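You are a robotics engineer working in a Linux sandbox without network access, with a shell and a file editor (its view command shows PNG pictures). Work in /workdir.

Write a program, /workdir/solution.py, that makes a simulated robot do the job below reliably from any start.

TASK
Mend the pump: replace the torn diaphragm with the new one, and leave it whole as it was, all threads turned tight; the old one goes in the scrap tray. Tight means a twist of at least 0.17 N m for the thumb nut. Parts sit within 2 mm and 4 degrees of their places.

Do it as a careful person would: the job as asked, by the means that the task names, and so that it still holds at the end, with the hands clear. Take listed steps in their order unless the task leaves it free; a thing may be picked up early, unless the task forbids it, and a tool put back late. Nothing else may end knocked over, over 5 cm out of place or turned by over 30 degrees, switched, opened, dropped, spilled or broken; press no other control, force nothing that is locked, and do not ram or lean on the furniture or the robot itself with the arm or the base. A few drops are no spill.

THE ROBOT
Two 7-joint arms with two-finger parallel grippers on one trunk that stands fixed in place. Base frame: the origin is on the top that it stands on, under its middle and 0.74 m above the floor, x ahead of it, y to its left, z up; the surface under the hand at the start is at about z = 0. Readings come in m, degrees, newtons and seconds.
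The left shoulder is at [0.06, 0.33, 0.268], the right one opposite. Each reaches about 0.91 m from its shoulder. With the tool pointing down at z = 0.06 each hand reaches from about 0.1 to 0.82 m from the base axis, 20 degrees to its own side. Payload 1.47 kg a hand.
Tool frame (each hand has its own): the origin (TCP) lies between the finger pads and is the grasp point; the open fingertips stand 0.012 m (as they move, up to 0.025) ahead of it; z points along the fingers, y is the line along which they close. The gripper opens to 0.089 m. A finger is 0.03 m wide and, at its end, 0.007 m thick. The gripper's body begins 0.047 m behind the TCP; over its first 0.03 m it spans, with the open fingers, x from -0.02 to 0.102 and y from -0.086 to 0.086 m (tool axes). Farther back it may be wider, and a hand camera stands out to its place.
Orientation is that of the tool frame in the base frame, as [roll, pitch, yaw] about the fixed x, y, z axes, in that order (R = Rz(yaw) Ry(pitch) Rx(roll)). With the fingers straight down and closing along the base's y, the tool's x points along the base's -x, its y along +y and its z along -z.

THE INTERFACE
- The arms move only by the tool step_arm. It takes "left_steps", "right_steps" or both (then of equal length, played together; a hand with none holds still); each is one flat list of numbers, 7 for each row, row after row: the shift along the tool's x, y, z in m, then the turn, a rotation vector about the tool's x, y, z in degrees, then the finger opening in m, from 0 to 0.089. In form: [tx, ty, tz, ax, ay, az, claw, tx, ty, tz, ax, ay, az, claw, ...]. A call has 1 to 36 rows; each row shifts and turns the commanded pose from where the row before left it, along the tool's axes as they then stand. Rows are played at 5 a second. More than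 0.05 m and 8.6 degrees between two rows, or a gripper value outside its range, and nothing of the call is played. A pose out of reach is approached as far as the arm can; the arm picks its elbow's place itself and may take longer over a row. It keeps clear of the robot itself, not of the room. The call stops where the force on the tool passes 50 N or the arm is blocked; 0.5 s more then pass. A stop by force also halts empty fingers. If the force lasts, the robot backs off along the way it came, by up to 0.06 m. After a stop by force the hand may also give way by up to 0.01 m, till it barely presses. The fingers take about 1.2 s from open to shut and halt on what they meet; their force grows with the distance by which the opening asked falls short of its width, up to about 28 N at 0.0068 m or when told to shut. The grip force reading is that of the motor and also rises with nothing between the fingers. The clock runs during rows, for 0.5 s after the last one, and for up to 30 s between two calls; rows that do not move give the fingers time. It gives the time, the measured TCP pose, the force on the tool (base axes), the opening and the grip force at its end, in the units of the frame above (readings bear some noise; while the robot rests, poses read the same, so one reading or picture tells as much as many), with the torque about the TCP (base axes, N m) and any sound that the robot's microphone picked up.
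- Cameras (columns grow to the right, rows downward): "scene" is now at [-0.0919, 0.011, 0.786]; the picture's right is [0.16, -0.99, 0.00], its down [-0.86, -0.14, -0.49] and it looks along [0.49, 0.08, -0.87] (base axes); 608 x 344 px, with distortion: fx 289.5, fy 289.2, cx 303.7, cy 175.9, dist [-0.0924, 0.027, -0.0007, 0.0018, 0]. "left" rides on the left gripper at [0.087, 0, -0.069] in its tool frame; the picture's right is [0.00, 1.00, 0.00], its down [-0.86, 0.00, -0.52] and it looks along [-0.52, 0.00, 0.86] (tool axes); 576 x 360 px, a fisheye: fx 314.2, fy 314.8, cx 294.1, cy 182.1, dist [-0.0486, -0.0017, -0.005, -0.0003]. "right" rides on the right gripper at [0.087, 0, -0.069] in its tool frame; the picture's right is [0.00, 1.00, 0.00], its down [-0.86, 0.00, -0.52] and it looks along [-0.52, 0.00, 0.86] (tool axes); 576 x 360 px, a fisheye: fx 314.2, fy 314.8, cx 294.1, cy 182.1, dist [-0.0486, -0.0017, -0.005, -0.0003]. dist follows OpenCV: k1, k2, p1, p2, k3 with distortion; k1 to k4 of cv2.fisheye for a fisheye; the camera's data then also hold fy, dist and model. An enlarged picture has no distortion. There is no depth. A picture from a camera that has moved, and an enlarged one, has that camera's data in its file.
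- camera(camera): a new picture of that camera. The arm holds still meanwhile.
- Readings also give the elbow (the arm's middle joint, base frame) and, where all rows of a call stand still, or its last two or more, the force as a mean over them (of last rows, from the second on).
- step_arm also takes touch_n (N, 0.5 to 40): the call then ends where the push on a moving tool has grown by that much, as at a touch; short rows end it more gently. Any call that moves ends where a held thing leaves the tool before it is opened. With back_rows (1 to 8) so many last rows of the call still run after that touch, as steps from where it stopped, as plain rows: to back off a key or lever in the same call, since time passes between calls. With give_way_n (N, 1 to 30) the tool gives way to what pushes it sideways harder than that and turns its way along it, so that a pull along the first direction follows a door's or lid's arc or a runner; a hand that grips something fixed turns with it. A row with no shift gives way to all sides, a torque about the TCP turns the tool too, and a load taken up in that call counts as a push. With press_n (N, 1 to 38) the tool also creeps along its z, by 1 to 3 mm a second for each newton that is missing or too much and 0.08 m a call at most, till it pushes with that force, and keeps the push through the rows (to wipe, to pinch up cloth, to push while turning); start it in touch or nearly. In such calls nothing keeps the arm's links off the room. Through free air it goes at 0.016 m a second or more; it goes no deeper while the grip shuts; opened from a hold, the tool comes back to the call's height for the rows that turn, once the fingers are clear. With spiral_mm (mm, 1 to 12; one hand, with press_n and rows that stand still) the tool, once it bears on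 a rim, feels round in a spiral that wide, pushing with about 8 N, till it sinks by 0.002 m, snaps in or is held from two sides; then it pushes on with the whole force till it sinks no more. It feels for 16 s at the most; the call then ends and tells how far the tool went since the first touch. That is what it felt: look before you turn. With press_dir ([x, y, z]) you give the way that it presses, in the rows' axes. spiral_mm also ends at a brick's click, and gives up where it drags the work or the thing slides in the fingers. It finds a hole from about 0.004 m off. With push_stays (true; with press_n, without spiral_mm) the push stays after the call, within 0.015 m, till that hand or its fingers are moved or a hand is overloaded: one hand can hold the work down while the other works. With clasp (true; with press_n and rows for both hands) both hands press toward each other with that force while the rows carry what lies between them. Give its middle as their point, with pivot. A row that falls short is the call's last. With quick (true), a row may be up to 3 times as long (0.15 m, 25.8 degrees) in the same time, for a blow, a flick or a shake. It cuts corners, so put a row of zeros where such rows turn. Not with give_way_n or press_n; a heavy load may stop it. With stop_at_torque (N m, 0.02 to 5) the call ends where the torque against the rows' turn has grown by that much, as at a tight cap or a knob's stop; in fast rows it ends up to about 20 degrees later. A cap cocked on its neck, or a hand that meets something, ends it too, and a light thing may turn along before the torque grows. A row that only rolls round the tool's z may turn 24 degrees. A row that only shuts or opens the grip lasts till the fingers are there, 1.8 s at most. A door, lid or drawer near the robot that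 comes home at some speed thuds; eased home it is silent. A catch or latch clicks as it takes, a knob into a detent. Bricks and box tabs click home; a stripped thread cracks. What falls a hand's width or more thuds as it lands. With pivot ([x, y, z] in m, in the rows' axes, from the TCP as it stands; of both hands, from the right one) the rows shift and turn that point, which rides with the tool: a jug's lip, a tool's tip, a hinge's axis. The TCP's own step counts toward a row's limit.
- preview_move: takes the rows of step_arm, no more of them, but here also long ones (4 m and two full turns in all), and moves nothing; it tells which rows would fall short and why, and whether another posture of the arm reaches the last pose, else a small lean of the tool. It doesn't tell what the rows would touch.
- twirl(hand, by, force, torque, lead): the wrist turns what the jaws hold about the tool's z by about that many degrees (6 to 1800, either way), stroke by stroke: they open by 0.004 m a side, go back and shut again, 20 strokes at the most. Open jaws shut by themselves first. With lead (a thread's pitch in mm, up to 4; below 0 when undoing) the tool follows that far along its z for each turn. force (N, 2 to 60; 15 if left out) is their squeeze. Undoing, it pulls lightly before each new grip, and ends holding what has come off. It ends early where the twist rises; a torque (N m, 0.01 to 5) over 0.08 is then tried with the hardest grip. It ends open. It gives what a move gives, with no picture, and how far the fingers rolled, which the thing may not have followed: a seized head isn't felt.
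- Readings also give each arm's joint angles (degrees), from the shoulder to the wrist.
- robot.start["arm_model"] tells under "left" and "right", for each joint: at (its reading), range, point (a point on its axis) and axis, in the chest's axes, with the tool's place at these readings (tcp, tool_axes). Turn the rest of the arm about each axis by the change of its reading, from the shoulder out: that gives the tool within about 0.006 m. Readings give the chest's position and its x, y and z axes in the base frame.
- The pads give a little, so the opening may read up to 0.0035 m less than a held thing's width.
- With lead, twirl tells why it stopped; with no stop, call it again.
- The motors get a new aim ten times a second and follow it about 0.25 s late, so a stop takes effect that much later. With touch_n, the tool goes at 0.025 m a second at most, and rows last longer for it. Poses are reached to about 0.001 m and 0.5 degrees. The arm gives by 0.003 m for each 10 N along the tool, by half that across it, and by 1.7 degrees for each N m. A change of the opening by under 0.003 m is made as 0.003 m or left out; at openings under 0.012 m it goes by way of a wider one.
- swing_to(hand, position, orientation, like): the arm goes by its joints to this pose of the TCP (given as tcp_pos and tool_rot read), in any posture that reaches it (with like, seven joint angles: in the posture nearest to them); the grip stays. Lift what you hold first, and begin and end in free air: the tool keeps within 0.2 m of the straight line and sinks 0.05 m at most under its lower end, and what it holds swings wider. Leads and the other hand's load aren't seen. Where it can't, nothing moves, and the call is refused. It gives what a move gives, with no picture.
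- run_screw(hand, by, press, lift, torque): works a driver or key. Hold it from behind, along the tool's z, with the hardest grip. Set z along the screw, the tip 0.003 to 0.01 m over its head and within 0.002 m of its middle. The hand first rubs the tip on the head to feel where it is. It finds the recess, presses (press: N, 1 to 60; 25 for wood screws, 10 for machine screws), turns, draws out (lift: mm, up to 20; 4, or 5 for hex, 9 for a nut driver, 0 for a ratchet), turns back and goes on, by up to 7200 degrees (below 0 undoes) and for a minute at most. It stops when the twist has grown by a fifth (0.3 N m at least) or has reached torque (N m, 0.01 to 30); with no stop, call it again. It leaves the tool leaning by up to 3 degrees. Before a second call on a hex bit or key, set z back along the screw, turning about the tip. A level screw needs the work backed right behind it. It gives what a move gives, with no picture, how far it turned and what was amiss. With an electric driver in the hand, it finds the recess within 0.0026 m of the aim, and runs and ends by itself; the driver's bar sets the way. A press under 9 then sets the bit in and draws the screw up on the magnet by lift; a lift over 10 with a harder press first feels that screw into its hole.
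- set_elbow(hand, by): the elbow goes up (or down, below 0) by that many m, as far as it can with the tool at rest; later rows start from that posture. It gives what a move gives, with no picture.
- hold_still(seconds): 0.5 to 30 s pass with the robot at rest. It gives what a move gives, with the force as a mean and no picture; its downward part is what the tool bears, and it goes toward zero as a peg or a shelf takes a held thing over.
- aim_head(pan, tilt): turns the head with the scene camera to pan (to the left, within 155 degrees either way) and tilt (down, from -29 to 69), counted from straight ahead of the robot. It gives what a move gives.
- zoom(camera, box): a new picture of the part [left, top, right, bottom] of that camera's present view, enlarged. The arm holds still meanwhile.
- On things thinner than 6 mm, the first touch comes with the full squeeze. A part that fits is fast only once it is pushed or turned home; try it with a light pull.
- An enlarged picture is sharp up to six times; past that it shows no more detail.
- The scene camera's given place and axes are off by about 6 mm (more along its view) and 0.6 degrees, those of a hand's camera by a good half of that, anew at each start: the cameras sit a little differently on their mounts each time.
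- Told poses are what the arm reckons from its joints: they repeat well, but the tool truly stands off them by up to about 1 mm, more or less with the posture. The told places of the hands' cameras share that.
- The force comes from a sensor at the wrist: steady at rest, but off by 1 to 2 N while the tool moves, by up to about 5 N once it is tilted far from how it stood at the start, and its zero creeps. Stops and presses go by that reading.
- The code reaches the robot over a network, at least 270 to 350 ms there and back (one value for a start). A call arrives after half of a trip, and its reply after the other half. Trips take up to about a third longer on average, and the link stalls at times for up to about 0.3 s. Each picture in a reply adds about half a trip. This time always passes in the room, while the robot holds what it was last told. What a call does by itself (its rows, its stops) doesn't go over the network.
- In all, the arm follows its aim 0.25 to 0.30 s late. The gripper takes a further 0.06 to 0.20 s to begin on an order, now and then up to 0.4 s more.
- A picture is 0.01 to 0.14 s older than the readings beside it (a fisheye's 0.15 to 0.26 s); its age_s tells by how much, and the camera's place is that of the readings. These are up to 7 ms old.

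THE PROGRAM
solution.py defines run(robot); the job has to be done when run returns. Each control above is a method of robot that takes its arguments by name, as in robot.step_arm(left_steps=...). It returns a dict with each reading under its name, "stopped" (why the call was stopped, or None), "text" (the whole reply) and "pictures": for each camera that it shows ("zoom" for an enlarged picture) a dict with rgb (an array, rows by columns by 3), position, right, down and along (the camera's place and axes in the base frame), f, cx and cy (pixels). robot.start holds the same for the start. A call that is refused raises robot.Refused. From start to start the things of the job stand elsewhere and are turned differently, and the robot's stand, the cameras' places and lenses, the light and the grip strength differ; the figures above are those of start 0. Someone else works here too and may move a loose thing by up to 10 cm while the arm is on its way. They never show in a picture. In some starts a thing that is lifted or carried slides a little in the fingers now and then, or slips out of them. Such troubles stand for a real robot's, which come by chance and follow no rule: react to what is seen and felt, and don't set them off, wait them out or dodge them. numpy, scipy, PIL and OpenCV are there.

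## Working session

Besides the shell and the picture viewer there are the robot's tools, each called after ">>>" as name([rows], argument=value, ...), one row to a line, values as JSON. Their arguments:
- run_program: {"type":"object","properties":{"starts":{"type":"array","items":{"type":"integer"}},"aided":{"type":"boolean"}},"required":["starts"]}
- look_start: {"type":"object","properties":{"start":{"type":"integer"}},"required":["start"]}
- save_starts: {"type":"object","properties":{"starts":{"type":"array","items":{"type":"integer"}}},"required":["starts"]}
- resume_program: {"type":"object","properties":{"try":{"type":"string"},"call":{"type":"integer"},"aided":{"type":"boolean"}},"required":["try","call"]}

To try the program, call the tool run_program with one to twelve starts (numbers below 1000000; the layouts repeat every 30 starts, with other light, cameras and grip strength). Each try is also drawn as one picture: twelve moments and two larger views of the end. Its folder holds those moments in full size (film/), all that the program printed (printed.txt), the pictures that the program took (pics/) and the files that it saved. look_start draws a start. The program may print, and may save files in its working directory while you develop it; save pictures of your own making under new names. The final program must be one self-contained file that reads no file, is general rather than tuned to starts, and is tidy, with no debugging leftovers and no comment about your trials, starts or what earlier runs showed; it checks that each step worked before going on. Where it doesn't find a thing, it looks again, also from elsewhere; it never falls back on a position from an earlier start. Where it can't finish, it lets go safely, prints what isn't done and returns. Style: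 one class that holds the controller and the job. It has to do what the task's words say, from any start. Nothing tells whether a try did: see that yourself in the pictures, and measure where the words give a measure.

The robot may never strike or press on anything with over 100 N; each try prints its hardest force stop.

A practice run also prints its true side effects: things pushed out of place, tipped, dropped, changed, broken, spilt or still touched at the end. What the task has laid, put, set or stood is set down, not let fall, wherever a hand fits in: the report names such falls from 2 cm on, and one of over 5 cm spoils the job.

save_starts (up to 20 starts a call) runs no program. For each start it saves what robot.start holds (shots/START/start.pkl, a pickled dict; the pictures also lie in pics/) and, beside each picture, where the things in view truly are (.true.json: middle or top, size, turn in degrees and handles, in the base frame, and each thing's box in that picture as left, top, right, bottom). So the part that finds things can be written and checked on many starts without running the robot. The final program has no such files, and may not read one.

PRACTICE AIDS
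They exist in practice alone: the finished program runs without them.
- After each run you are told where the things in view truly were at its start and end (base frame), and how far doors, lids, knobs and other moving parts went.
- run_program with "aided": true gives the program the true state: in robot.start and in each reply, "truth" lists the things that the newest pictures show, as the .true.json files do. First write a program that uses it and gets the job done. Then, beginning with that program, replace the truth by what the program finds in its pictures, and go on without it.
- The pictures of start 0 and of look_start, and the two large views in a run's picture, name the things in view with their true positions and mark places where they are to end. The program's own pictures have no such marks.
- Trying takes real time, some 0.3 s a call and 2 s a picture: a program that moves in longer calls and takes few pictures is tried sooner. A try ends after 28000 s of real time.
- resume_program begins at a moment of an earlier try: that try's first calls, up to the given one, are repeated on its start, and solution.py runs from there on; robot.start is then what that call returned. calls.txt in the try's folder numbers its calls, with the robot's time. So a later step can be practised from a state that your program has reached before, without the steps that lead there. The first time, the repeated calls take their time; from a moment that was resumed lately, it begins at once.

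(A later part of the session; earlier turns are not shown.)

```bash
cd /workdir; cat > summ.py <<'E'
import json,pickle,glob,os
for s in range(30):
    th={}
    for c in ['scene','left','right']:
        for t in json.load(open(f'shots/{s}/pics/000_{c}.true.json'))['things']:
            if 'centre' in t: th[t['name']]=t
    g=lambda n:(th[n]['centre'][:2],th[n]['yaw']) if n in th else None
    print(s,'P',g('pump head')[0],'D',g('new diaphragm'),'T',g('scrap tray'),'L',g('pump leaflet'))
E
python3 summ.py
python3 -c "
import cv2,numpy as np,pickle
ims=[]
for s in [0,5,6,9,14,17]:
    ims.append(cv2.imread(f'shots/{s}/pics/000_scene.png'))
cv2.imwrite('pics/m.png',np.vstack([np.hstack(ims[i:i+2]) for i in (0,2,4)]))
"
```

```text
0 P [0.248, 0.02] D ([0.229, 0.135], -72.0) T ([0.241, -0.103], -109.0) L ([0.531, 0.113], -97.0)
1 P [0.298, -0.03] D ([0.247, 0.15], -39.0) T ([0.368, -0.175], -90.0) L ([0.599, -0.084], -96.0)
2 P [0.248, 0.07] D ([0.187, 0.179], -161.0) T ([0.238, -0.05], 22.0) L ([0.522, 0.091], -87.0)
3 P [0.248, 0.02] D ([0.333, 0.149], -132.0) T ([0.318, -0.125], -90.0) L ([0.497, 0.128], -91.0)
4 P [0.298, 0.07] D ([0.234, 0.255], 70.0) T ([0.261, -0.049], 75.0) L ([0.584, 0.143], -91.0)
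5 P [0.248, -0.03] D ([0.042, 0.136], -87.0) T ([0.225, -0.142], 168.0) L ([0.525, -0.08], -80.0)
6 P [0.248, -0.03] D ([0.185, -0.118], 110.0) T ([0.318, -0.175], -90.0) L ([0.531, 0.038], -80.0)
7 P [0.298, 0.02] D ([0.179, 0.132], 12.0) T ([0.368, -0.125], -90.0) L ([0.572, -0.005], -103.0)
8 P [0.248, 0.02] D ([0.311, 0.158], -119.0) T ([0.318, -0.125], -90.0) L ([0.514, 0.022], -100.0)
9 P [0.298, -0.13] D ([0.157, -0.184], -77.0) T ([0.368, -0.275], -90.0) L ([0.567, -0.209], -93.0)
10 P [0.298, -0.08] D ([0.293, 0.128], -47.0) T ([0.368, -0.225], -90.0) L ([0.598, -0.009], -92.0)
11 P [0.248, -0.03] D ([0.218, 0.161], 177.0) T ([0.318, -0.175], -90.0) L ([0.563, -0.125], -91.0)
12 P [0.248, -0.08] D ([0.147, -0.024], 39.0) T ([0.318, -0.225], -90.0) L ([0.549, -0.138], -90.0)
13 P [0.298, -0.03] D ([0.329, 0.095], 42.0) T ([0.368, -0.175], -90.0) L ([0.555, 0.037], -87.0)
14 P [0.298, -0.08] D ([0.341, 0.071], 82.0) T ([0.188, 0.022], -159.0) L ([0.564, -0.061], -80.0)
15 P [0.298, 0.07] D ([0.271, -0.058], -147.0) T ([0.368, -0.075], -90.0) L ([0.57, 0.038], -96.0)
16 P [0.298, 0.07] D ([0.399, 0.211], 34.0) T ([0.368, -0.075], -90.0) L ([0.591, -0.007], -93.0)
17 P [0.248, -0.13] D ([0.1, -0.072], -80.0) T ([0.244, -0.255], -166.0) L ([0.529, -0.248], -101.0)
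18 P [0.248, -0.03] D ([0.213, -0.161], 25.0) T ([0.164, 0.054], -120.0) L ([0.547, 0.02], -95.0)
19 P [0.248, 0.02] D ([0.076, 0.121], -94.0) T ([0.318, -0.125], -90.0) L ([0.487, 0.029], -90.0)
20 P [0.298, -0.08] D ([0.268, 0.155], 166.0) T ([0.229, -0.177], -56.0) L ([0.569, -0.094], -96.0)
21 P [0.248, 0.02] D ([0.189, -0.156], 13.0) T ([0.306, 0.189], -58.0) L ([0.527, -0.069], -101.0)
22 P [0.298, -0.03] D ([0.198, 0.207], -1.0) T ([0.368, -0.175], -90.0) L ([0.597, -0.107], -84.0)
23 P [0.298, -0.03] D ([0.197, 0.109], 52.0) T ([0.351, 0.167], 174.0) L ([0.581, -0.122], -99.0)
24 P [0.248, -0.03] D ([0.253, 0.168], -162.0) T ([0.144, -0.007], 61.0) L ([0.499, 0.015], -81.0)
25 P [0.298, -0.03] D ([0.256, -0.15], -139.0) T ([0.368, -0.175], -90.0) L ([0.591, -0.02], -89.0)
26 P [0.248, -0.08] D ([0.165, 0.102], 118.0) T ([0.314, 0.032], -174.0) L ([0.531, -0.012], -101.0)
27 P [0.298, -0.03] D ([0.135, 0.178], -110.0) T ([0.368, -0.175], -90.0) L ([0.582, 0.029], -87.0)
28 P [0.298, -0.03] D ([0.414, 0.126], 96.0) T ([0.368, -0.175], -90.0) L ([0.582, -0.035], -98.0)
29 P [0.298, 0.07] D ([0.244, 0.168], -61.0) T ([0.368, -0.075], -90.0) L ([0.568, 0.008], -92.0)
```

View /workdir/pics/m.png

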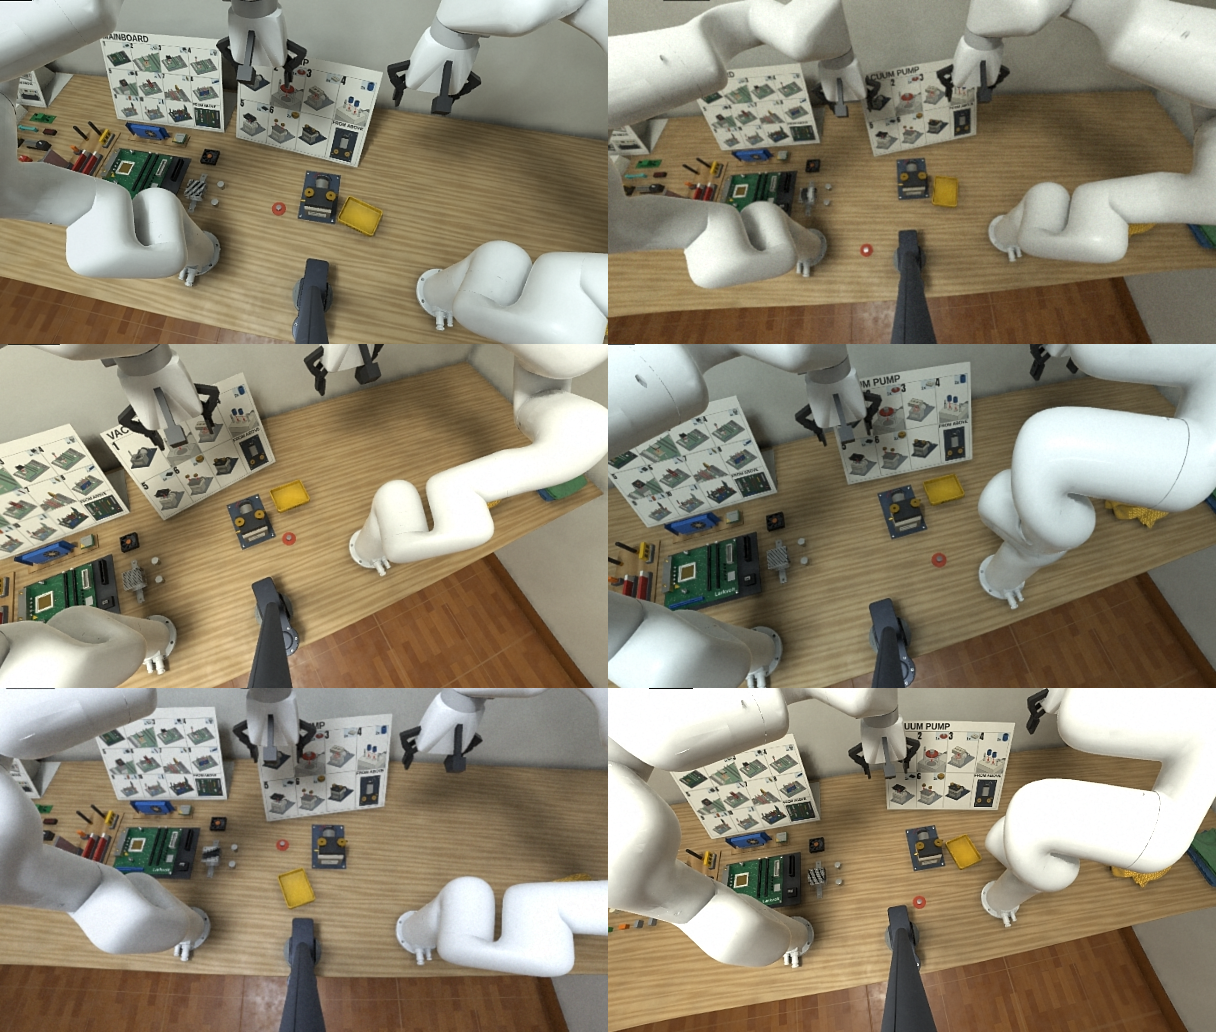

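```bash
cd /workdir; mkdir -p dev; cat > dev/base.py <<'E'
import numpy as np, cv2, pickle
from scipy.spatial.transform import Rotation as Rot
DOWN = np.diag([-1.0, 1.0, -1.0])
def rz(d): return Rot.from_euler('z', d, degrees=True).as_matrix()
def ry(d): return Rot.from_euler('y', d, degrees=True).as_matrix()
def rx(d): return Rot.from_euler('x', d, degrees=True).as_matrix()
class B:
    def __init__(s, robot):
        s.r = robot; s.last = robot.start
        s.grip = {h: min(0.089, robot.start[h+'_finger_gap']) for h in ('left','right')}
    def pose(s, h):
        return np.array(s.last[h+'_tcp_pos']), Rot.from_euler('xyz', s.last[h+'_tool_rot'], degrees=True).as_matrix()
    def call(s, name, **k):
        r = getattr(s.r, name)(**k)
        if 'left_tcp_pos' in r: s.last = r
        return r
    def rows(s, h, p, R, grip, step=0.03, turn=8.0):
        p0, R0 = s.pose(h)
        if R is None: R = R0
        p = np.array(p, float)
        rv = Rot.from_matrix(R0.T @ R).as_rotvec()
        n = int(max(1, np.ceil(np.linalg.norm(p-p0)/step), np.ceil(np.degrees(np.linalg.norm(rv))/turn)))
        out = []
        for i in range(n):
            Ri = R0 @ Rot.from_rotvec(rv*i/n).as_matrix()
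            out.append(list(Ri.T @ (p-p0)/n) + list(np.degrees(rv)/n) + [grip])
        return out
    def move(s, h, p, R=None, grip=None, step=0.03, turn=8.0, show=True, **k):
        if grip is not None: s.grip[h] = grip
        rows = s.rows(h, p, R, s.grip[h], step, turn)
        for i in range(0, len(rows), 36):
            r = s.call('step_arm', **{h+'_steps': [float(v) for row in rows[i:i+36] for v in row]}, **k)
            if r['stopped']: break
        if show: s.show(h, 'move %s' % np.round(p,4))
        return r
    def show(s, h, tag=''):
        r = s.last
        print(tag, '| t', r['clock'], h, r[h+'_tcp_pos'], r[h+'_tool_rot'], 'F', r[h+'_wrist_force'], 'T', r[h+'_wrist_torque'], 'gap', r[h+'_finger_gap'], r[h+'_grasp_force'], 'q', r[h+'_joint angles'], r['stopped'])
    def jaw(s, h, g):
        s.grip[h] = g
        r = s.call('step_arm', **{h+'_steps': [0,0,0,0,0,0,g]})
        s.show(h, 'jaw %g' % g)
        return r
    def lookat(s, h, target, dist, az, el):
        """camera at distance from target; az = heading of the view, el = view's angle below level"""
        R = rz(az) @ ry(el-58.83) @ DOWN
        al = R @ np.array([-0.5177, 0, 0.8555])
        cam = np.array(target) - dist*al
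        return cam - R @ np.array([0.087, 0, -0.069]), R
E
cat > dev/e1.py <<'E'
def run(robot):
    b = B(robot)
    r = b.move('left', [0.33, 0.36, 0.35], DOWN)
    print(r['text']); print(r.keys(), r['pictures'].keys())
    b.move('right', [0.33, -0.30, 0.35], DOWN)
    r = b.call('camera', camera='scene'); print(r['text']); print(r.keys())
    r = b.call('zoom', camera='scene', box=[230,50,390,170]); print(r['text']); print({k:v for k,v in r['pictures']['zoom'].items() if k!='rgb'}, r['pictures']['zoom']['rgb'].shape)
    b.call('zoom', camera='scene', box=[265,165,385,240])
    # leaflet with left hand camera
    p,R = b.lookat('left', [0.52,0.113,0.13], 0.36, -7, 45)
    b.move('left', p+[0,0,0.03], R)
    b.call('camera', camera='left')
    for box in ([130,40,300,180],[280,40,450,180],[130,150,300,290],[280,150,450,290]):
        b.call('zoom', camera='left', box=box)
    p,R = b.lookat('left', [0.27,0.02,0.06], 0.26, 0, 75)
    b.move('left', p, R)
    b.call('camera', camera='left')
    b.call('zoom', camera='left', box=[174,82,414,282])
    p,R = b.lookat('left', [0.25,0.02,0.06], 0.26, -70, 50)
    b.move('left', p, R)
    b.call('camera', camera='left')
    b.call('zoom', camera='left', box=[174,82,414,282])
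    p,R = b.lookat('left', [0.229,0.135,0.007], 0.2, 0, 59)
    b.move('left', p+[0,0,0.1], R)
    b.move('left', p, R)
    b.call('camera', camera='left')
    b.call('zoom', camera='left', box=[234,142,354,222])
E
cat dev/base.py dev/e1.py > solution.py
```

```text
(no output)
```

>>> run_program(starts=[0], aided=true)

```text
start 0: the program ran to its end; ended at 23 s after 21 calls; force stops 0; side effects: none; picture: runs/003_start0/film.png
truly, at the start (base frame, m): new diaphragm middle [0.229, 0.135, 0.007], turned -72.0 degrees; valve plate middle [0.248, 0.02, 0.06], turned -90.0 degrees; pump head middle [0.248, 0.02, 0.079], turned -90.0 degrees; thumb nut middle [0.248, 0.049, 0.095], turned -90.0 degrees; thumb nut middle [0.248, -0.009, 0.095], turned -90.0 degrees; scrap tray top [0.241, -0.103, 0.004], turned -109.0 degrees; pump leaflet middle [0.531, 0.113, 0.133], turned -97.0 degrees; scrap tray middle [0.241, -0.103, 0.011], turned -109.0 degrees; knurled nut middle [0.268, 0.322, 0.014], turned -90.0 degrees; knurled nut middle [0.208, 0.322, 0.014], turned -90.0 degrees; small fan middle [0.368, 0.395, 0.008], turned -90.0 degrees; heat sink middle [0.238, 0.393, 0.019], turned -90.0 degrees
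truly, at the end (base frame, m): new diaphragm middle [0.229, 0.135, 0.007], turned -72.0 degrees; valve plate middle [0.248, 0.02, 0.06], turned -90.0 degrees; pump head middle [0.248, 0.02, 0.079], turned -90.0 degrees; thumb nut middle [0.248, 0.049, 0.095], turned -90.0 degrees; thumb nut middle [0.248, -0.009, 0.095], turned -90.0 degrees; scrap tray top [0.241, -0.103, 0.004], turned -109.0 degrees; knurled nut middle [0.208, 0.322, 0.014], turned -90.0 degrees; knurled nut middle [0.268, 0.322, 0.014], turned -90.0 degrees; scrap tray middle [0.241, -0.103, 0.011], turned -109.0 degrees; heat sink middle [0.238, 0.393, 0.019], turned -90.0 degrees; pump leaflet middle [0.531, 0.113, 0.133], turned -97.0 degrees; small fan middle [0.368, 0.395, 0.008], turned -90.0 degrees; processor middle [0.418, 0.519, 0.021], turned -90.0 degrees
tool_rot: [-180.0, 0.0, -180.0]
right_wrist_force: [-0.1, 0.0, 0.0]
right_wrist_torque: [0.01, -0.01, 0.0]
right_finger_gap: 0.0888
right_grasp_force: 0.2
right_joint angles: [60.8, -28.3, -22.6, 117.8, -10.5, 88.6, -139.1]
right_elbow: [0.0309, -0.424, 0.549]
left joints allow a turn about the tool's z of: [80.0, -360.0]
chest position: [-0.0001, -0.0, 0.2679]
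chest axes: [[1.0, 0.0001, 0.0], [-0.0001, 1.0, 0.0], [0.0, 0.0, 1.0]]
head pan, tilt: [9.2, 60.4]
dict_keys(['stopped', 'text', 'clock', 'left_tcp_pos', 'left_tool_rot', 'left_wrist_force', 'left_wrist_torque', 'left_finger_gap', 'left_grasp_force', 'left_joint angles', 'left_elbow', 'right_tcp_pos', 'right_tool_rot', 'right_wrist_force', 'right_wrist_torque', 'right_finger_gap', 'right_grasp_force', 'right_joint angles', 'right_elbow', "left joints allow a turn about the tool's z of", 'chest position', 'chest axes', 'head pan, tilt', 'truth', 'pictures']) dict_keys([])
move [ 0.33 -0.3   0.35] | t 4.2 right [0.3301, -0.3001, 0.3498] [-180.0, 0.1, -180.0] F [0.1, 0.2, 0.1] T [-0.03, 0.01, -0.01] gap 0.0888 0.1 q [51.9, -48.0, -27.4, 130.1, -20.0, 94.2, -148.7] None
taken
dict_keys(['stopped', 'text', 'taken', 'truth', 'pictures'])
2.81 times; it has an f, cx and cy of its own
{'position': array([-0.0919,  0.011 ,  0.786 ]), 'right': array([ 0.1597, -0.9872,  0.    ]), 'down': array([-0.8585, -0.1389, -0.4937]), 'along': array([ 0.4874,  0.0789, -0.8696]), 'f': 813.3, 'cx': 286.2, 'cy': 362.1, 'age_s': 0.031} (346, 608, 3)
move [0.3675 0.1317 0.3683] | t 8.0 left [0.368, 0.1316, 0.3684] [179.9, 13.6, 173.2] F [0.1, 0.1, -0.1] T [-0.03, 0.02, 0.0] gap 0.0888 0.1 q [61.4, -33.1, -17.4, 125.6, -18.6, 76.2, -138.1] None
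move [0.267  0.02   0.2206] | t 12.7 left [0.2672, 0.0199, 0.2202] [-180.0, -16.0, 180.0] F [0.3, -0.4, -0.4] T [0.06, 0.05, -0.01] gap 0.0888 0.1 q [68.9, -10.4, -18.7, 128.1, 9.4, 72.3, -132.9] None
move [0.2259 0.0863 0.2043] | t 16.4 left [0.2259, 0.0872, 0.2045] [-180.0, 9.0, 109.7] F [0.1, -0.1, 0.1] T [0.02, 0.01, 0.0] gap 0.0888 0.1 q [86.1, -48.4, -29.3, 157.9, -24.0, 59.4, -175.3] None
move [0.2128 0.135  0.2091] | t 20.0 left [0.2129, 0.1346, 0.209] [179.9, -0.3, -179.9] F [0.1, -0.2, -0.1] T [0.03, 0.02, 0.01] gap 0.0888 0.1 q [70.4, -47.8, -16.1, 157.1, -12.4, 70.1, -116.1] None
move [0.2128 0.135  0.1091] | t 21.7 left [0.2131, 0.1351, 0.1093] [179.9, -0.1, 180.0] F [0.2, -0.3, 0.0] T [0.04, 0.03, 0.01] gap 0.0888 0.1 q [69.0, -37.5, -20.1, 169.1, -16.3, 48.0, -116.1] None
```

```bash
cd /workdir/runs/003_start0; ls -R . | head -70; cat calls.txt | cut -c1-200
```

```text
.:
calls.txt
film
film.png
pics
printed.txt
solution.py

./film:
00_0s.png
01_0s.png
02_5s.png
03_5s.png
04_10s.png
05_10s.png
06_16s.png
07_16s.png
08_22s.png
09_22s.png
10_23s.png
11_23s.png

./pics:
000_left.json
000_left.png
000_right.json
000_right.png
000_scene.json
000_scene.png
003_scene.json
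003_scene.png
004_zoom.json
004_zoom.png
005_zoom.json
005_zoom.png
007_left.json
007_left.png
008_zoom.json
008_zoom.png
009_zoom.json
009_zoom.png
010_zoom.json
010_zoom.png
012_zoom.json
012_zoom.png
014_left.json
014_left.png
015_zoom.json
015_zoom.png
018_left.json
018_left.png
019_zoom.json
019_zoom.png
023_left.json
023_left.png
024_zoom.json
024_zoom.png
1 2.3 s step_arm
2 4.2 s step_arm
3 4.5 s camera
4 5.0 s zoom
5 5.4 s zoom
6 8.0 s step_arm
7 8.3 s camera
8 8.7 s zoom
9 9.2 s zoom
10 9.6 s zoom
11 10.1 s zoom
12 12.7 s step_arm
13 13.0 s camera
14 13.4 s zoom
15 16.4 s step_arm
16 16.8 s camera
17 17.2 s zoom
18 20.0 s step_arm
19 21.7 s step_arm
20 22.0 s camera
21 22.4 s zoom
```

View /workdir/runs/003_start0/film.png

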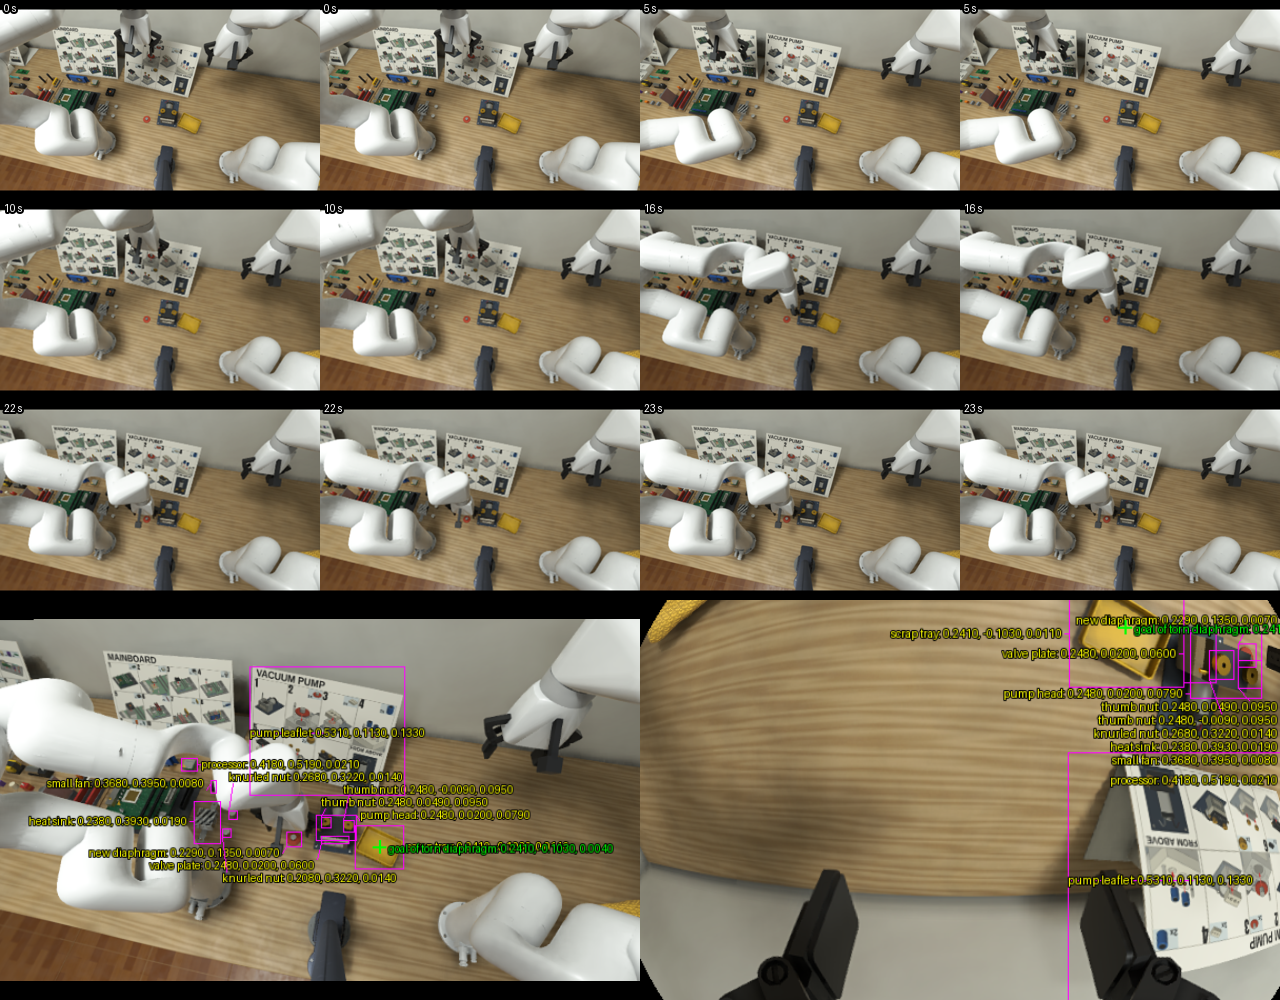

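```bash
cd /workdir/runs/003_start0/pics; python3 -c "
import cv2,numpy as np
def L(n,rot=False):
    a=cv2.imread(n+'.png'); 
    if rot: a=a[::-1,::-1]
    o=np.zeros((360,608,3),np.uint8); o[:a.shape[0],:a.shape[1]]=a; return o
cv2.imwrite('/workdir/pics/m.png',np.vstack([np.hstack([L('004_zoom'),L('007_left',1)]),np.hstack([L('012_zoom',1),L('010_zoom',1)]),np.hstack([L('009_zoom',1),L('008_zoom',1)])]))
cv2.imwrite('/workdir/pics/m2.png',np.vstack([np.hstack([L('005_zoom'),L('014_left')]),np.hstack([L('015_zoom',1),L('019_zoom',1)]),np.hstack([L('023_left',0),L('024_zoom',1)])]))
"
```

```text
Traceback (most recent call last):
  File "<string>", line 7, in <module>
    cv2.imwrite('/workdir/pics/m.png',np.vstack([np.hstack([L('004_zoom'),L('007_left',1)]),np.hstack([L('012_zoom',1),L('010_zoom',1)]),np.hstack([L('009_zoom',1),L('008_zoom',1)])]))
                                                                                                       ~^^^^^^^^^^^^^^
  File "<string>", line 6, in L
    o=np.zeros((360,608,3),np.uint8); o[:a.shape[0],:a.shape[1]]=a; return o
                                      ~^^^^^^^^^^^^^^^^^^^^^^^^^
ValueError: could not broadcast input array from shape (576,576,3) into shape (360,576,3)
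```

View /workdir/pics/m.png

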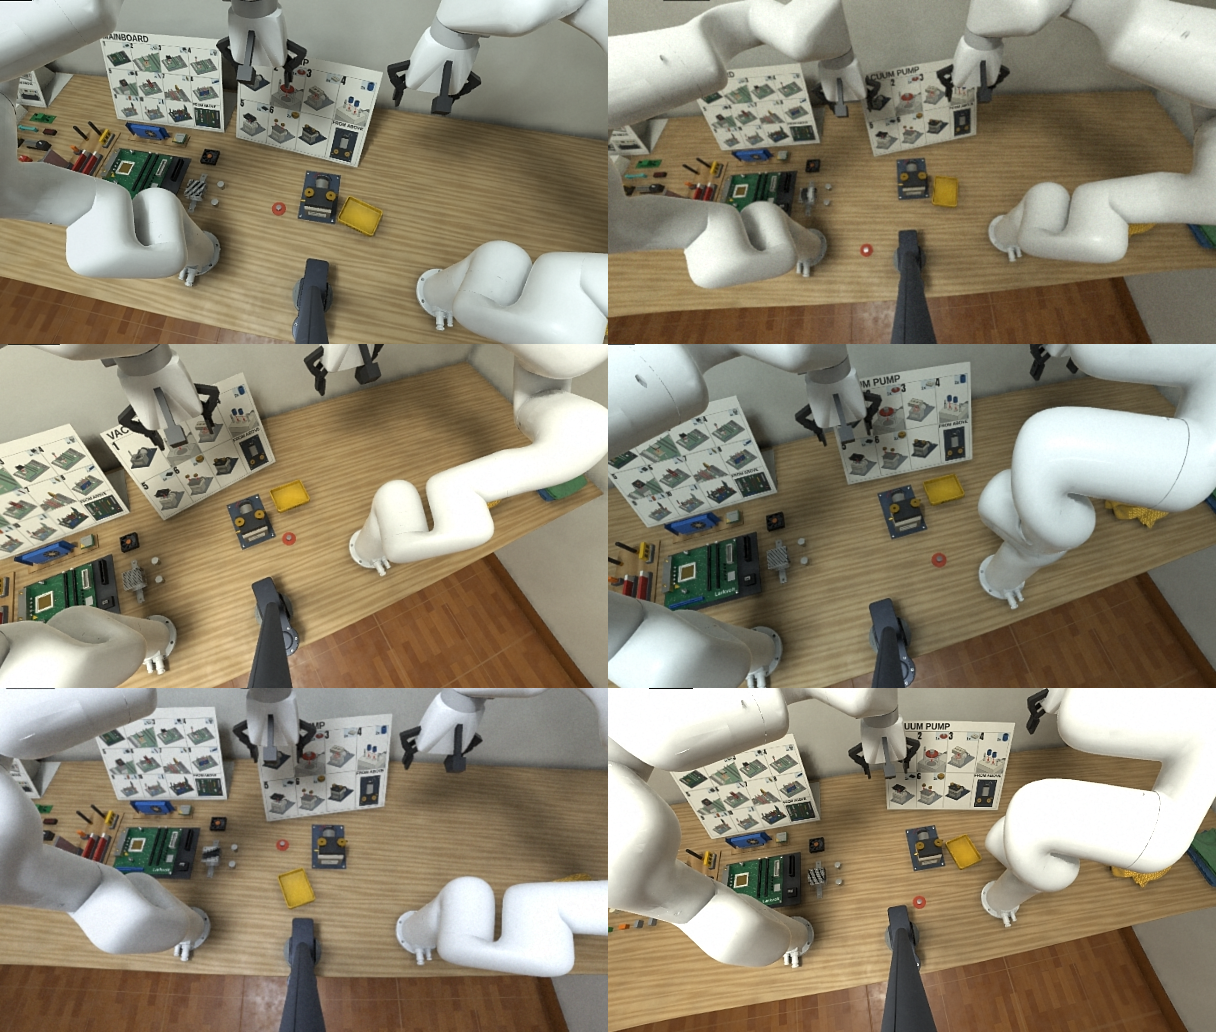

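View /workdir/pics/m2.png

```text
The path /workdir/pics/m2.png does not exist. Please provide a valid path.
```

```bash
cd /workdir; cat > mont.py <<'E'
#!/usr/bin/env python3
"""mont.py out cols [-r] [-s scale] files... ; a file ending in @ is turned by 180"""
import sys,cv2,numpy as np,os
a=sys.argv[1:]
out,cols=a[0],int(a[1]); a=a[2:]; sc=1
if a[0]=='-s': sc=float(a[1]); a=a[2:]
ims=[]
for f in a:
    rot=f.endswith('@'); f=f.rstrip('@')
    im=cv2.imread(f)
    if rot: im=im[::-1,::-1].copy()
    if sc!=1: im=cv2.resize(im,None,fx=sc,fy=sc,interpolation=cv2.INTER_AREA if sc<1 else cv2.INTER_CUBIC)
    cv2.putText(im,'/'.join(f.split('/')[-3::2])[-28:],(2,12),0,0.4,(0,255,255),1)
    ims.append(im)
rows=[]
W=max(i.shape[1] for i in ims)
for k in range(0,len(ims),cols):
    H=max(i.shape[0] for i in ims[k:k+cols])
    r=np.zeros((H,W*cols,3),np.uint8)
    for j,i in enumerate(ims[k:k+cols]): r[:i.shape[0],j*W:j*W+i.shape[1]]=i
    rows.append(r)
cv2.imwrite(out,np.vstack(rows))
E
chmod +x mont.py; cd runs/003_start0/pics; /workdir/mont.py /workdir/pics/m.png 2 004_zoom.png 007_left.png@ 012_zoom.png@ 010_zoom.png@ 009_zoom.png@ 008_zoom.png@;  /workdir/mont.py /workdir/pics/m2.png 2 005_zoom.png 014_left.png 015_zoom.png@ 019_zoom.png@ 023_left.png 024_zoom.png@; cat 012_zoom.json 015_zoom.json 024_zoom.json
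```

```text
{"position": [0.2683, 0.1434, 0.4162], "right": [0.1171, 0.9931, -0.0028], "down": [0.7049, -0.0811, 0.7047], "along": [0.6996, -0.0845, -0.7095], "f": 917.6, "cx": 42.8, "cy": 155.8, "age_s": 0.242}{"position": [0.203, 0.0205, 0.3122], "right": [-0.0017, 1.0, -0.004], "down": [0.965, 0.0026, 0.2621], "along": [0.2621, -0.0034, -0.965], "f": 680.7, "cx": 288.1, "cy": 288.0, "age_s": 0.239}{"position": [0.1269, 0.1349, 0.1797], "right": [-0.0008, 1.0, -0.0029], "down": [0.8558, 0.0023, 0.5173], "along": [0.5173, -0.002, -0.8558], "f": 1478.5, "cx": 288.5, "cy": 288.2, "age_s": 0.249}
```

View /workdir/pics/m.png

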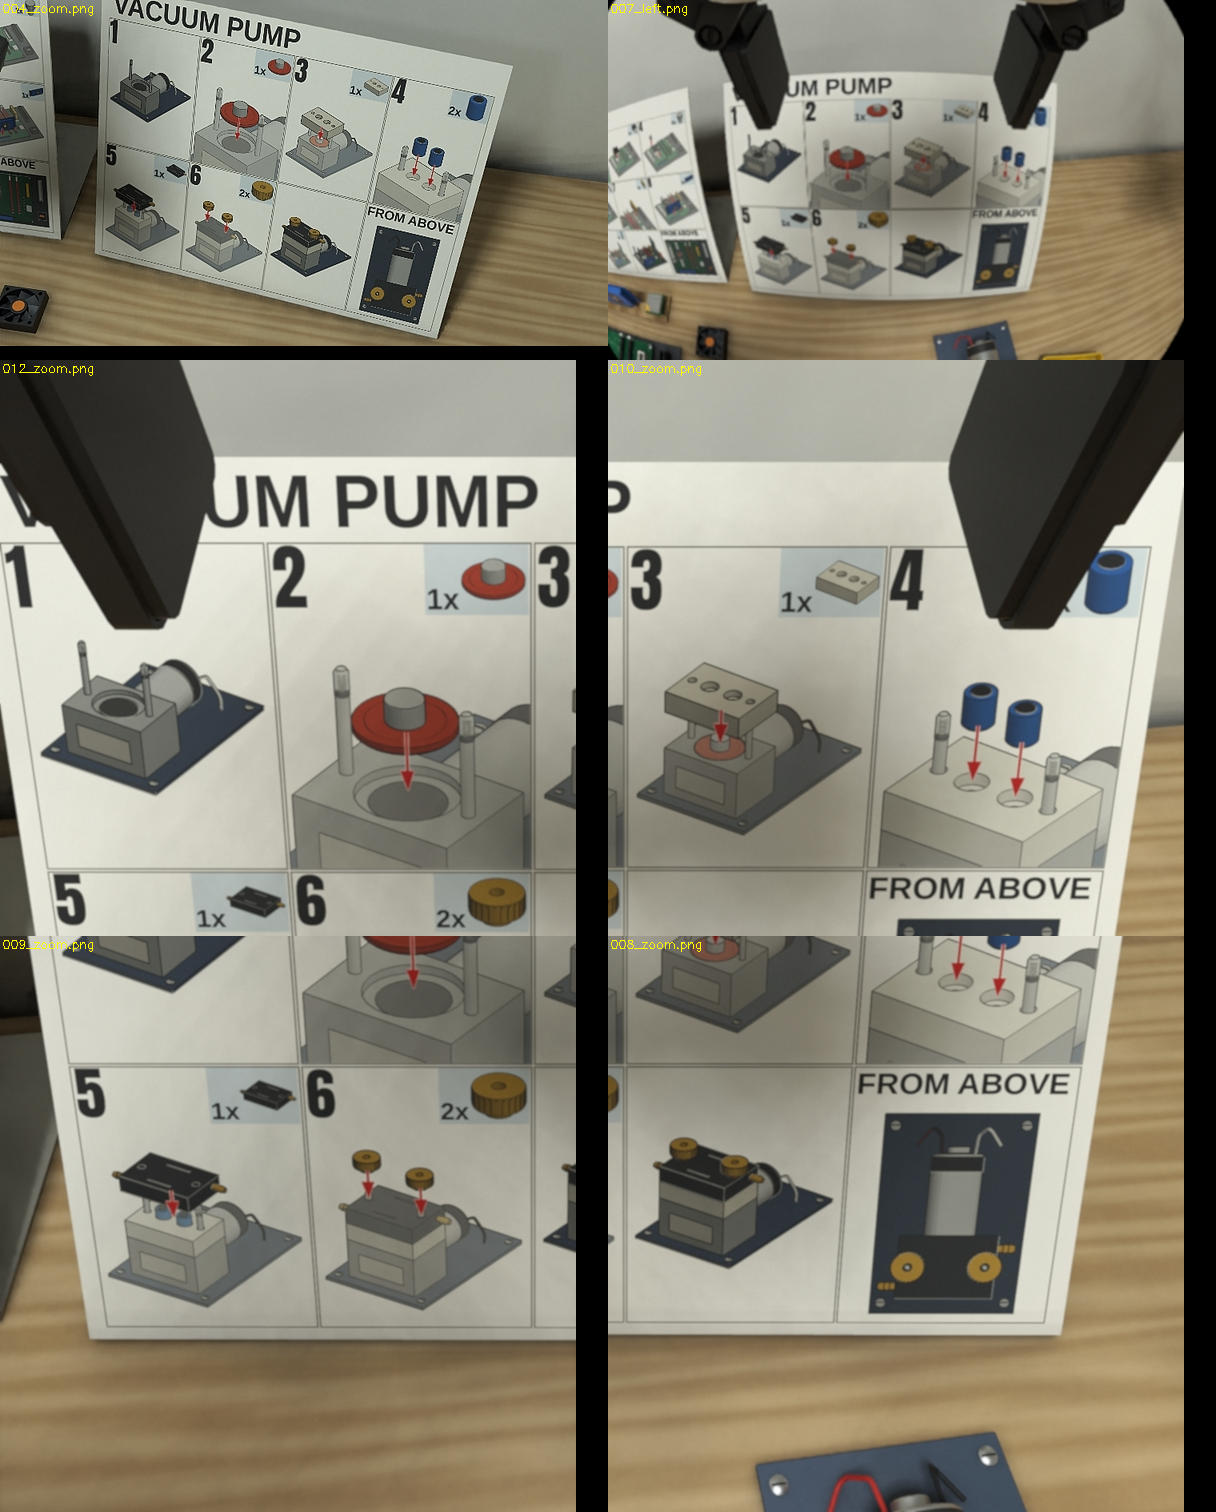

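View /workdir/pics/m2.png

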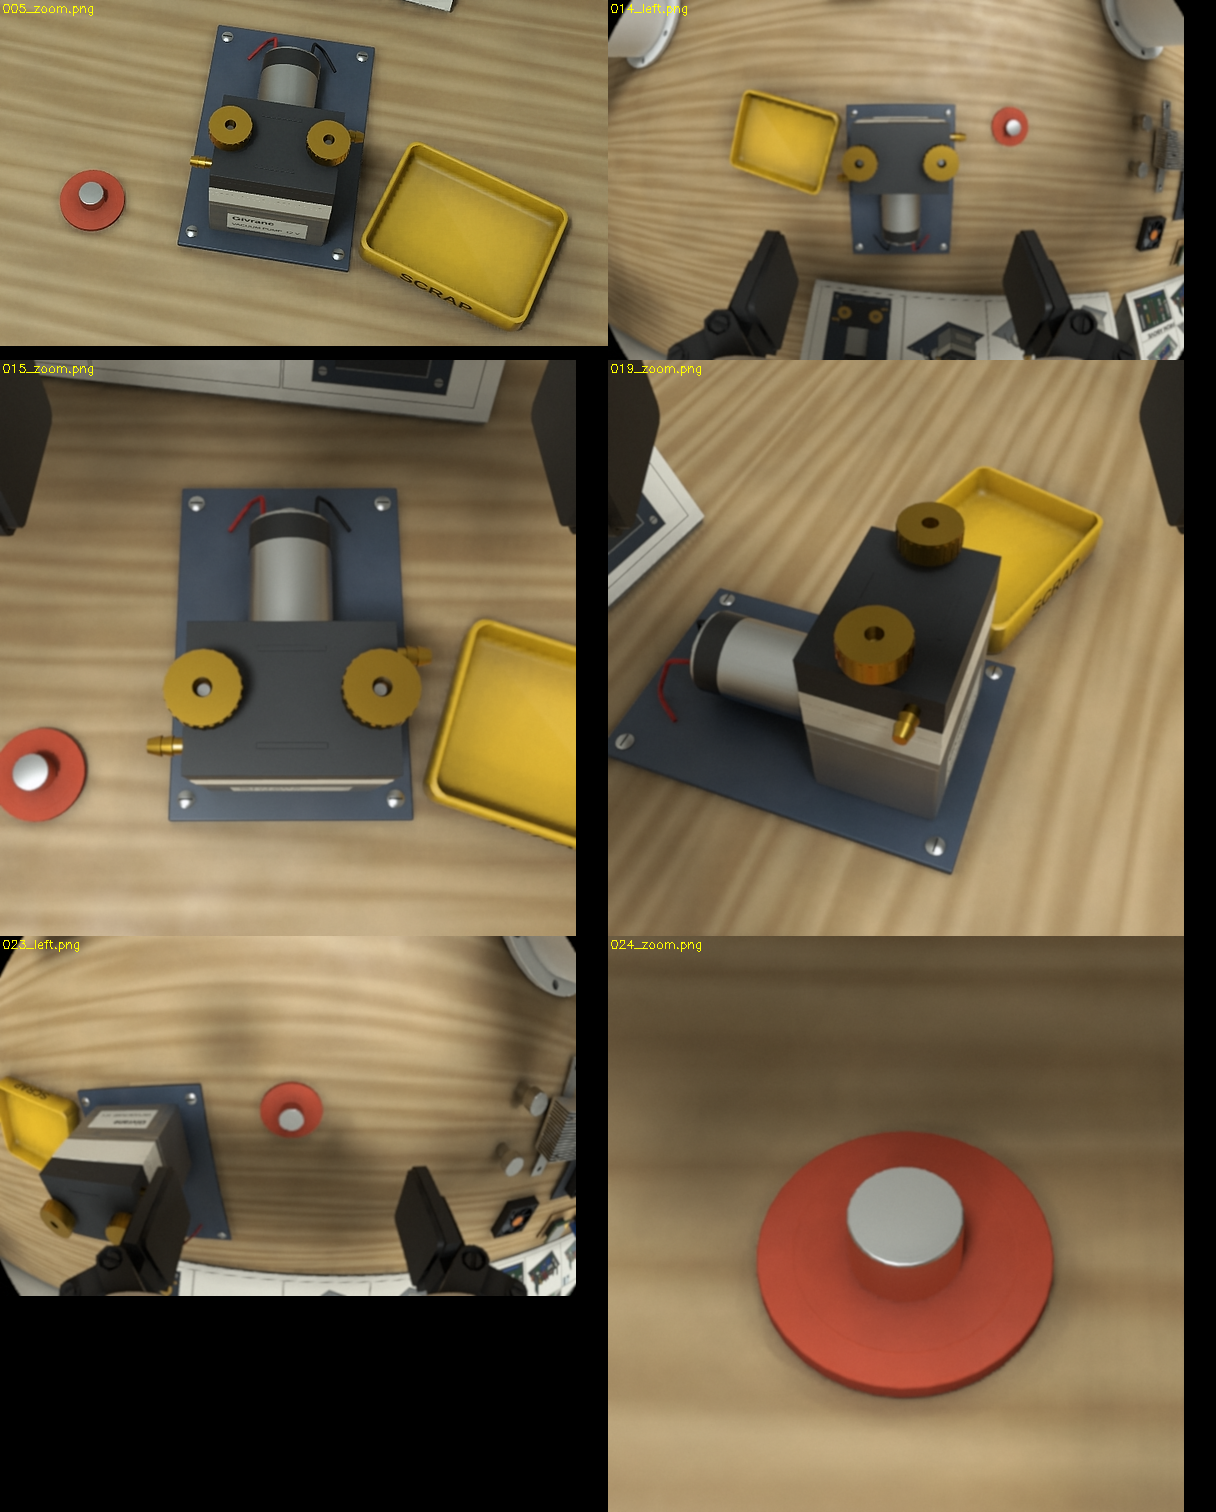

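```bash
cd /workdir; cat > dev/e2.py <<'E'
def run(robot):
    b = B(robot)
    b.move('right', [0.33, -0.30, 0.35], DOWN)
    b.move('left', [0.33, 0.2, 0.10], DOWN)
    b.call('hold_still', seconds=1); b.show('left','still')
    for g in (0.089, 0.07, 0.054, 0.04, 0.024, 0.014, 0.0):
        b.move('left', [0.33, 0.2, 0.032], DOWN, grip=g)
        b.jaw('left', g)
        b.move('left', [0.33, 0.2, 0.005], DOWN, step=0.001, touch_n=3)
        r=b.call('hold_still', seconds=0.5); b.show('left','   touch %g'%g)
    print(r['text'])
    b.move('left', [0.33, 0.2, 0.16], DOWN, grip=0.04)
    b.move('left', [0.248, 0.049, 0.16], DOWN)
    b.call('hold_still', seconds=0.5); b.show('left','still')
    b.call('camera', camera='left')
    b.move('left', [0.248, 0.049, 0.1155], DOWN, step=0.005, touch_n=5)
    b.call('camera', camera='left')
    b.jaw('left', 0.0)
    b.call('hold_still', seconds=0.5); b.show('left','still')
    b.call('zoom', camera='left', box=[234,200,354,320])
    for k in range(4):
        r = b.call('twirl', hand='left', by=-360, lead=-1.0, force=30)
        b.show('left','twirl')
        print([l for l in r['text'].split('\n') if not l.startswith(('left_','right_','chest','head'))])
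        print([ (t['name'],t.get('centre'),t.get('yaw')) for t in r['truth'] if 'thumb' in t['name']] if isinstance(r['truth'],list) else r['truth'])
        b.call('zoom', camera='left', box=[234,200,354,320])
        if r['left_finger_gap']<0.026: break
E
cat dev/base.py dev/e2.py > solution.py
```

```text
(no output)
```

>>> run_program(starts=[0], aided=true)

```text
start 0: the program ran to its end; ended at 214 s after 48 calls; force stops 0; side effects: none; picture: runs/004_start0/film.png
truly, at the start (base frame, m): new diaphragm middle [0.229, 0.135, 0.007], turned -72.0 degrees; valve plate middle [0.248, 0.02, 0.06], turned -90.0 degrees; pump head middle [0.248, 0.02, 0.079], turned -90.0 degrees; thumb nut middle [0.248, 0.049, 0.095], turned -90.0 degrees; thumb nut middle [0.248, -0.009, 0.095], turned -90.0 degrees; scrap tray top [0.241, -0.103, 0.004], turned -109.0 degrees; pump leaflet middle [0.531, 0.113, 0.133], turned -97.0 degrees; scrap tray middle [0.241, -0.103, 0.011], turned -109.0 degrees; knurled nut middle [0.268, 0.322, 0.014], turned -90.0 degrees; knurled nut middle [0.208, 0.322, 0.014], turned -90.0 degrees; small fan middle [0.368, 0.395, 0.008], turned -90.0 degrees; heat sink middle [0.238, 0.393, 0.019], turned -90.0 degrees
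truly, at the end (base frame, m): new diaphragm middle [0.229, 0.135, 0.007], turned -72.0 degrees; valve plate middle [0.248, 0.02, 0.06], turned -90.0 degrees; pump head middle [0.248, 0.02, 0.079], turned -90.0 degrees; thumb nut middle [0.248, 0.049, 0.099], turned -88.0 degrees; thumb nut middle [0.248, -0.009, 0.095], turned -90.0 degrees; scrap tray top [0.241, -0.103, 0.004], turned -109.0 degrees; scrap tray middle [0.241, -0.103, 0.011], turned -109.0 degrees; pump leaflet middle [0.531, 0.113, 0.133], turned -97.0 degrees; knurled nut middle [0.268, 0.322, 0.014], turned -90.0 degrees; knurled nut middle [0.208, 0.322, 0.014], turned -90.0 degrees; heat sink middle [0.238, 0.393, 0.019], turned -90.0 degrees; small fan middle [0.368, 0.395, 0.008], turned -90.0 degrees
on: [-0.0001, -0.0, 0.2679]
chest axes: [[1.0, 0.0, 0.0], [0.0, 1.0, 0.0], [0.0, 0.0, 1.0]]
head pan, tilt: [9.2, 60.4]
move [0.33 0.2  0.16] | t 57.6 left [0.3294, 0.1999, 0.1599] [-180.0, 0.2, 180.0] F [0.3, -0.1, -0.3] T [0.02, 0.03, 0.0] gap 0.04 0.1 q [53.8, -33.0, -27.6, 155.6, -17.9, 55.5, -139.5] None
move [0.248 0.049 0.16 ] | t 59.6 left [0.247, 0.0491, 0.1599] [179.8, 0.0, -180.0] F [0.2, 0.2, -0.5] T [-0.02, 0.04, 0.0] gap 0.04 0.0 q [68.0, -20.9, -11.4, 149.2, -5.3, 51.6, -119.3] None
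still | t 60.9 left [0.2479, 0.0494, 0.1602] [180.0, 0.0, 180.0] F [0.2, -0.2, -0.1] T [0.02, 0.03, 0.0] gap 0.04 0.1 q [68.0, -21.0, -11.6, 149.2, -5.3, 51.5, -119.6] None
move [0.248  0.049  0.1155] | t 64.0 left [0.2477, 0.049, 0.1152] [179.9, 0.0, 180.0] F [0.1, -0.2, -0.1] T [0.02, 0.02, 0.0] gap 0.04 0.0 q [68.0, -15.2, -12.1, 152.8, -4.7, 42.2, -120.2] None
jaw 0 | t 65.8 left [0.2477, 0.0488, 0.1153] [180.0, 0.0, 180.0] F [0.1, -1.0, 0.1] T [0.0, 0.08, 0.07] gap 0.0248 27.6 q [68.0, -15.2, -12.1, 152.9, -4.7, 42.2, -120.2] None
still | t 67.2 left [0.2477, 0.0488, 0.1153] [180.0, 0.0, 180.0] F [0.5, -2.0, -0.1] T [0.0, 0.0, -0.01] gap 0.0248 27.6 q [68.0, -15.2, -12.1, 152.9, -4.7, 42.2, -120.2] None
twirl | t 100.0 left [0.2477, 0.0489, 0.1157] [179.9, 0.5, -0.7] F [0.2, 0.0, -0.3] T [0.0, 0.02, 0.01] gap 0.0376 0.0 q [37.8, -15.6, 18.7, 152.6, 8.0, 42.7, 49.3] None
['clock: 100.0', 'fingers rolled: -360.0', 'strokes: 4']
[('thumb nut', [0.248, 0.049, 0.096], -90.0), ('thumb nut', [0.248, -0.009, 0.095], -90.0)]
twirl | t 137.9 left [0.2483, 0.049, 0.1159] [179.8, 0.7, -0.4] F [0.3, 0.2, -0.2] T [-0.03, 0.04, -0.01] gap 0.0376 0.1 q [28.5, -16.7, 28.1, 152.4, 12.4, 43.3, 45.9] None
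['clock: 137.9', 'fingers rolled: -360.0', 'strokes: 4']
[('thumb nut', [0.248, 0.049, 0.097], -90.0), ('thumb nut', [0.248, -0.009, 0.095], -90.0)]
twirl | t 175.8 left [0.2488, 0.0491, 0.1163] [179.4, 1.2, -0.5] F [0.6, 0.1, -0.3] T [-0.01, 0.1, 0.0] gap 0.0376 0.1 q [27.6, -16.8, 28.5, 152.3, 13.4, 43.5, 44.7] None
['clock: 175.8', 'fingers rolled: -360.0', 'strokes: 4']
[('thumb nut', [0.248, 0.049, 0.098], -90.0), ('thumb nut', [0.248, -0.009, 0.095], -90.0)]
twirl | t 213.6 left [0.2488, 0.049, 0.1172] [179.4, 0.9, -0.4] F [0.5, 0.0, -0.4] T [0.0, 0.07, 0.0] gap 0.0376 0.1 q [19.8, -18.5, 36.6, 152.2, 17.3, 44.2, 42.0] None
['clock: 213.6', 'fingers rolled: -360.0', 'strokes: 4']
[('thumb nut', [0.248, 0.049, 0.099], -88.0), ('thumb nut', [0.248, -0.009, 0.095], -90.0)]
```

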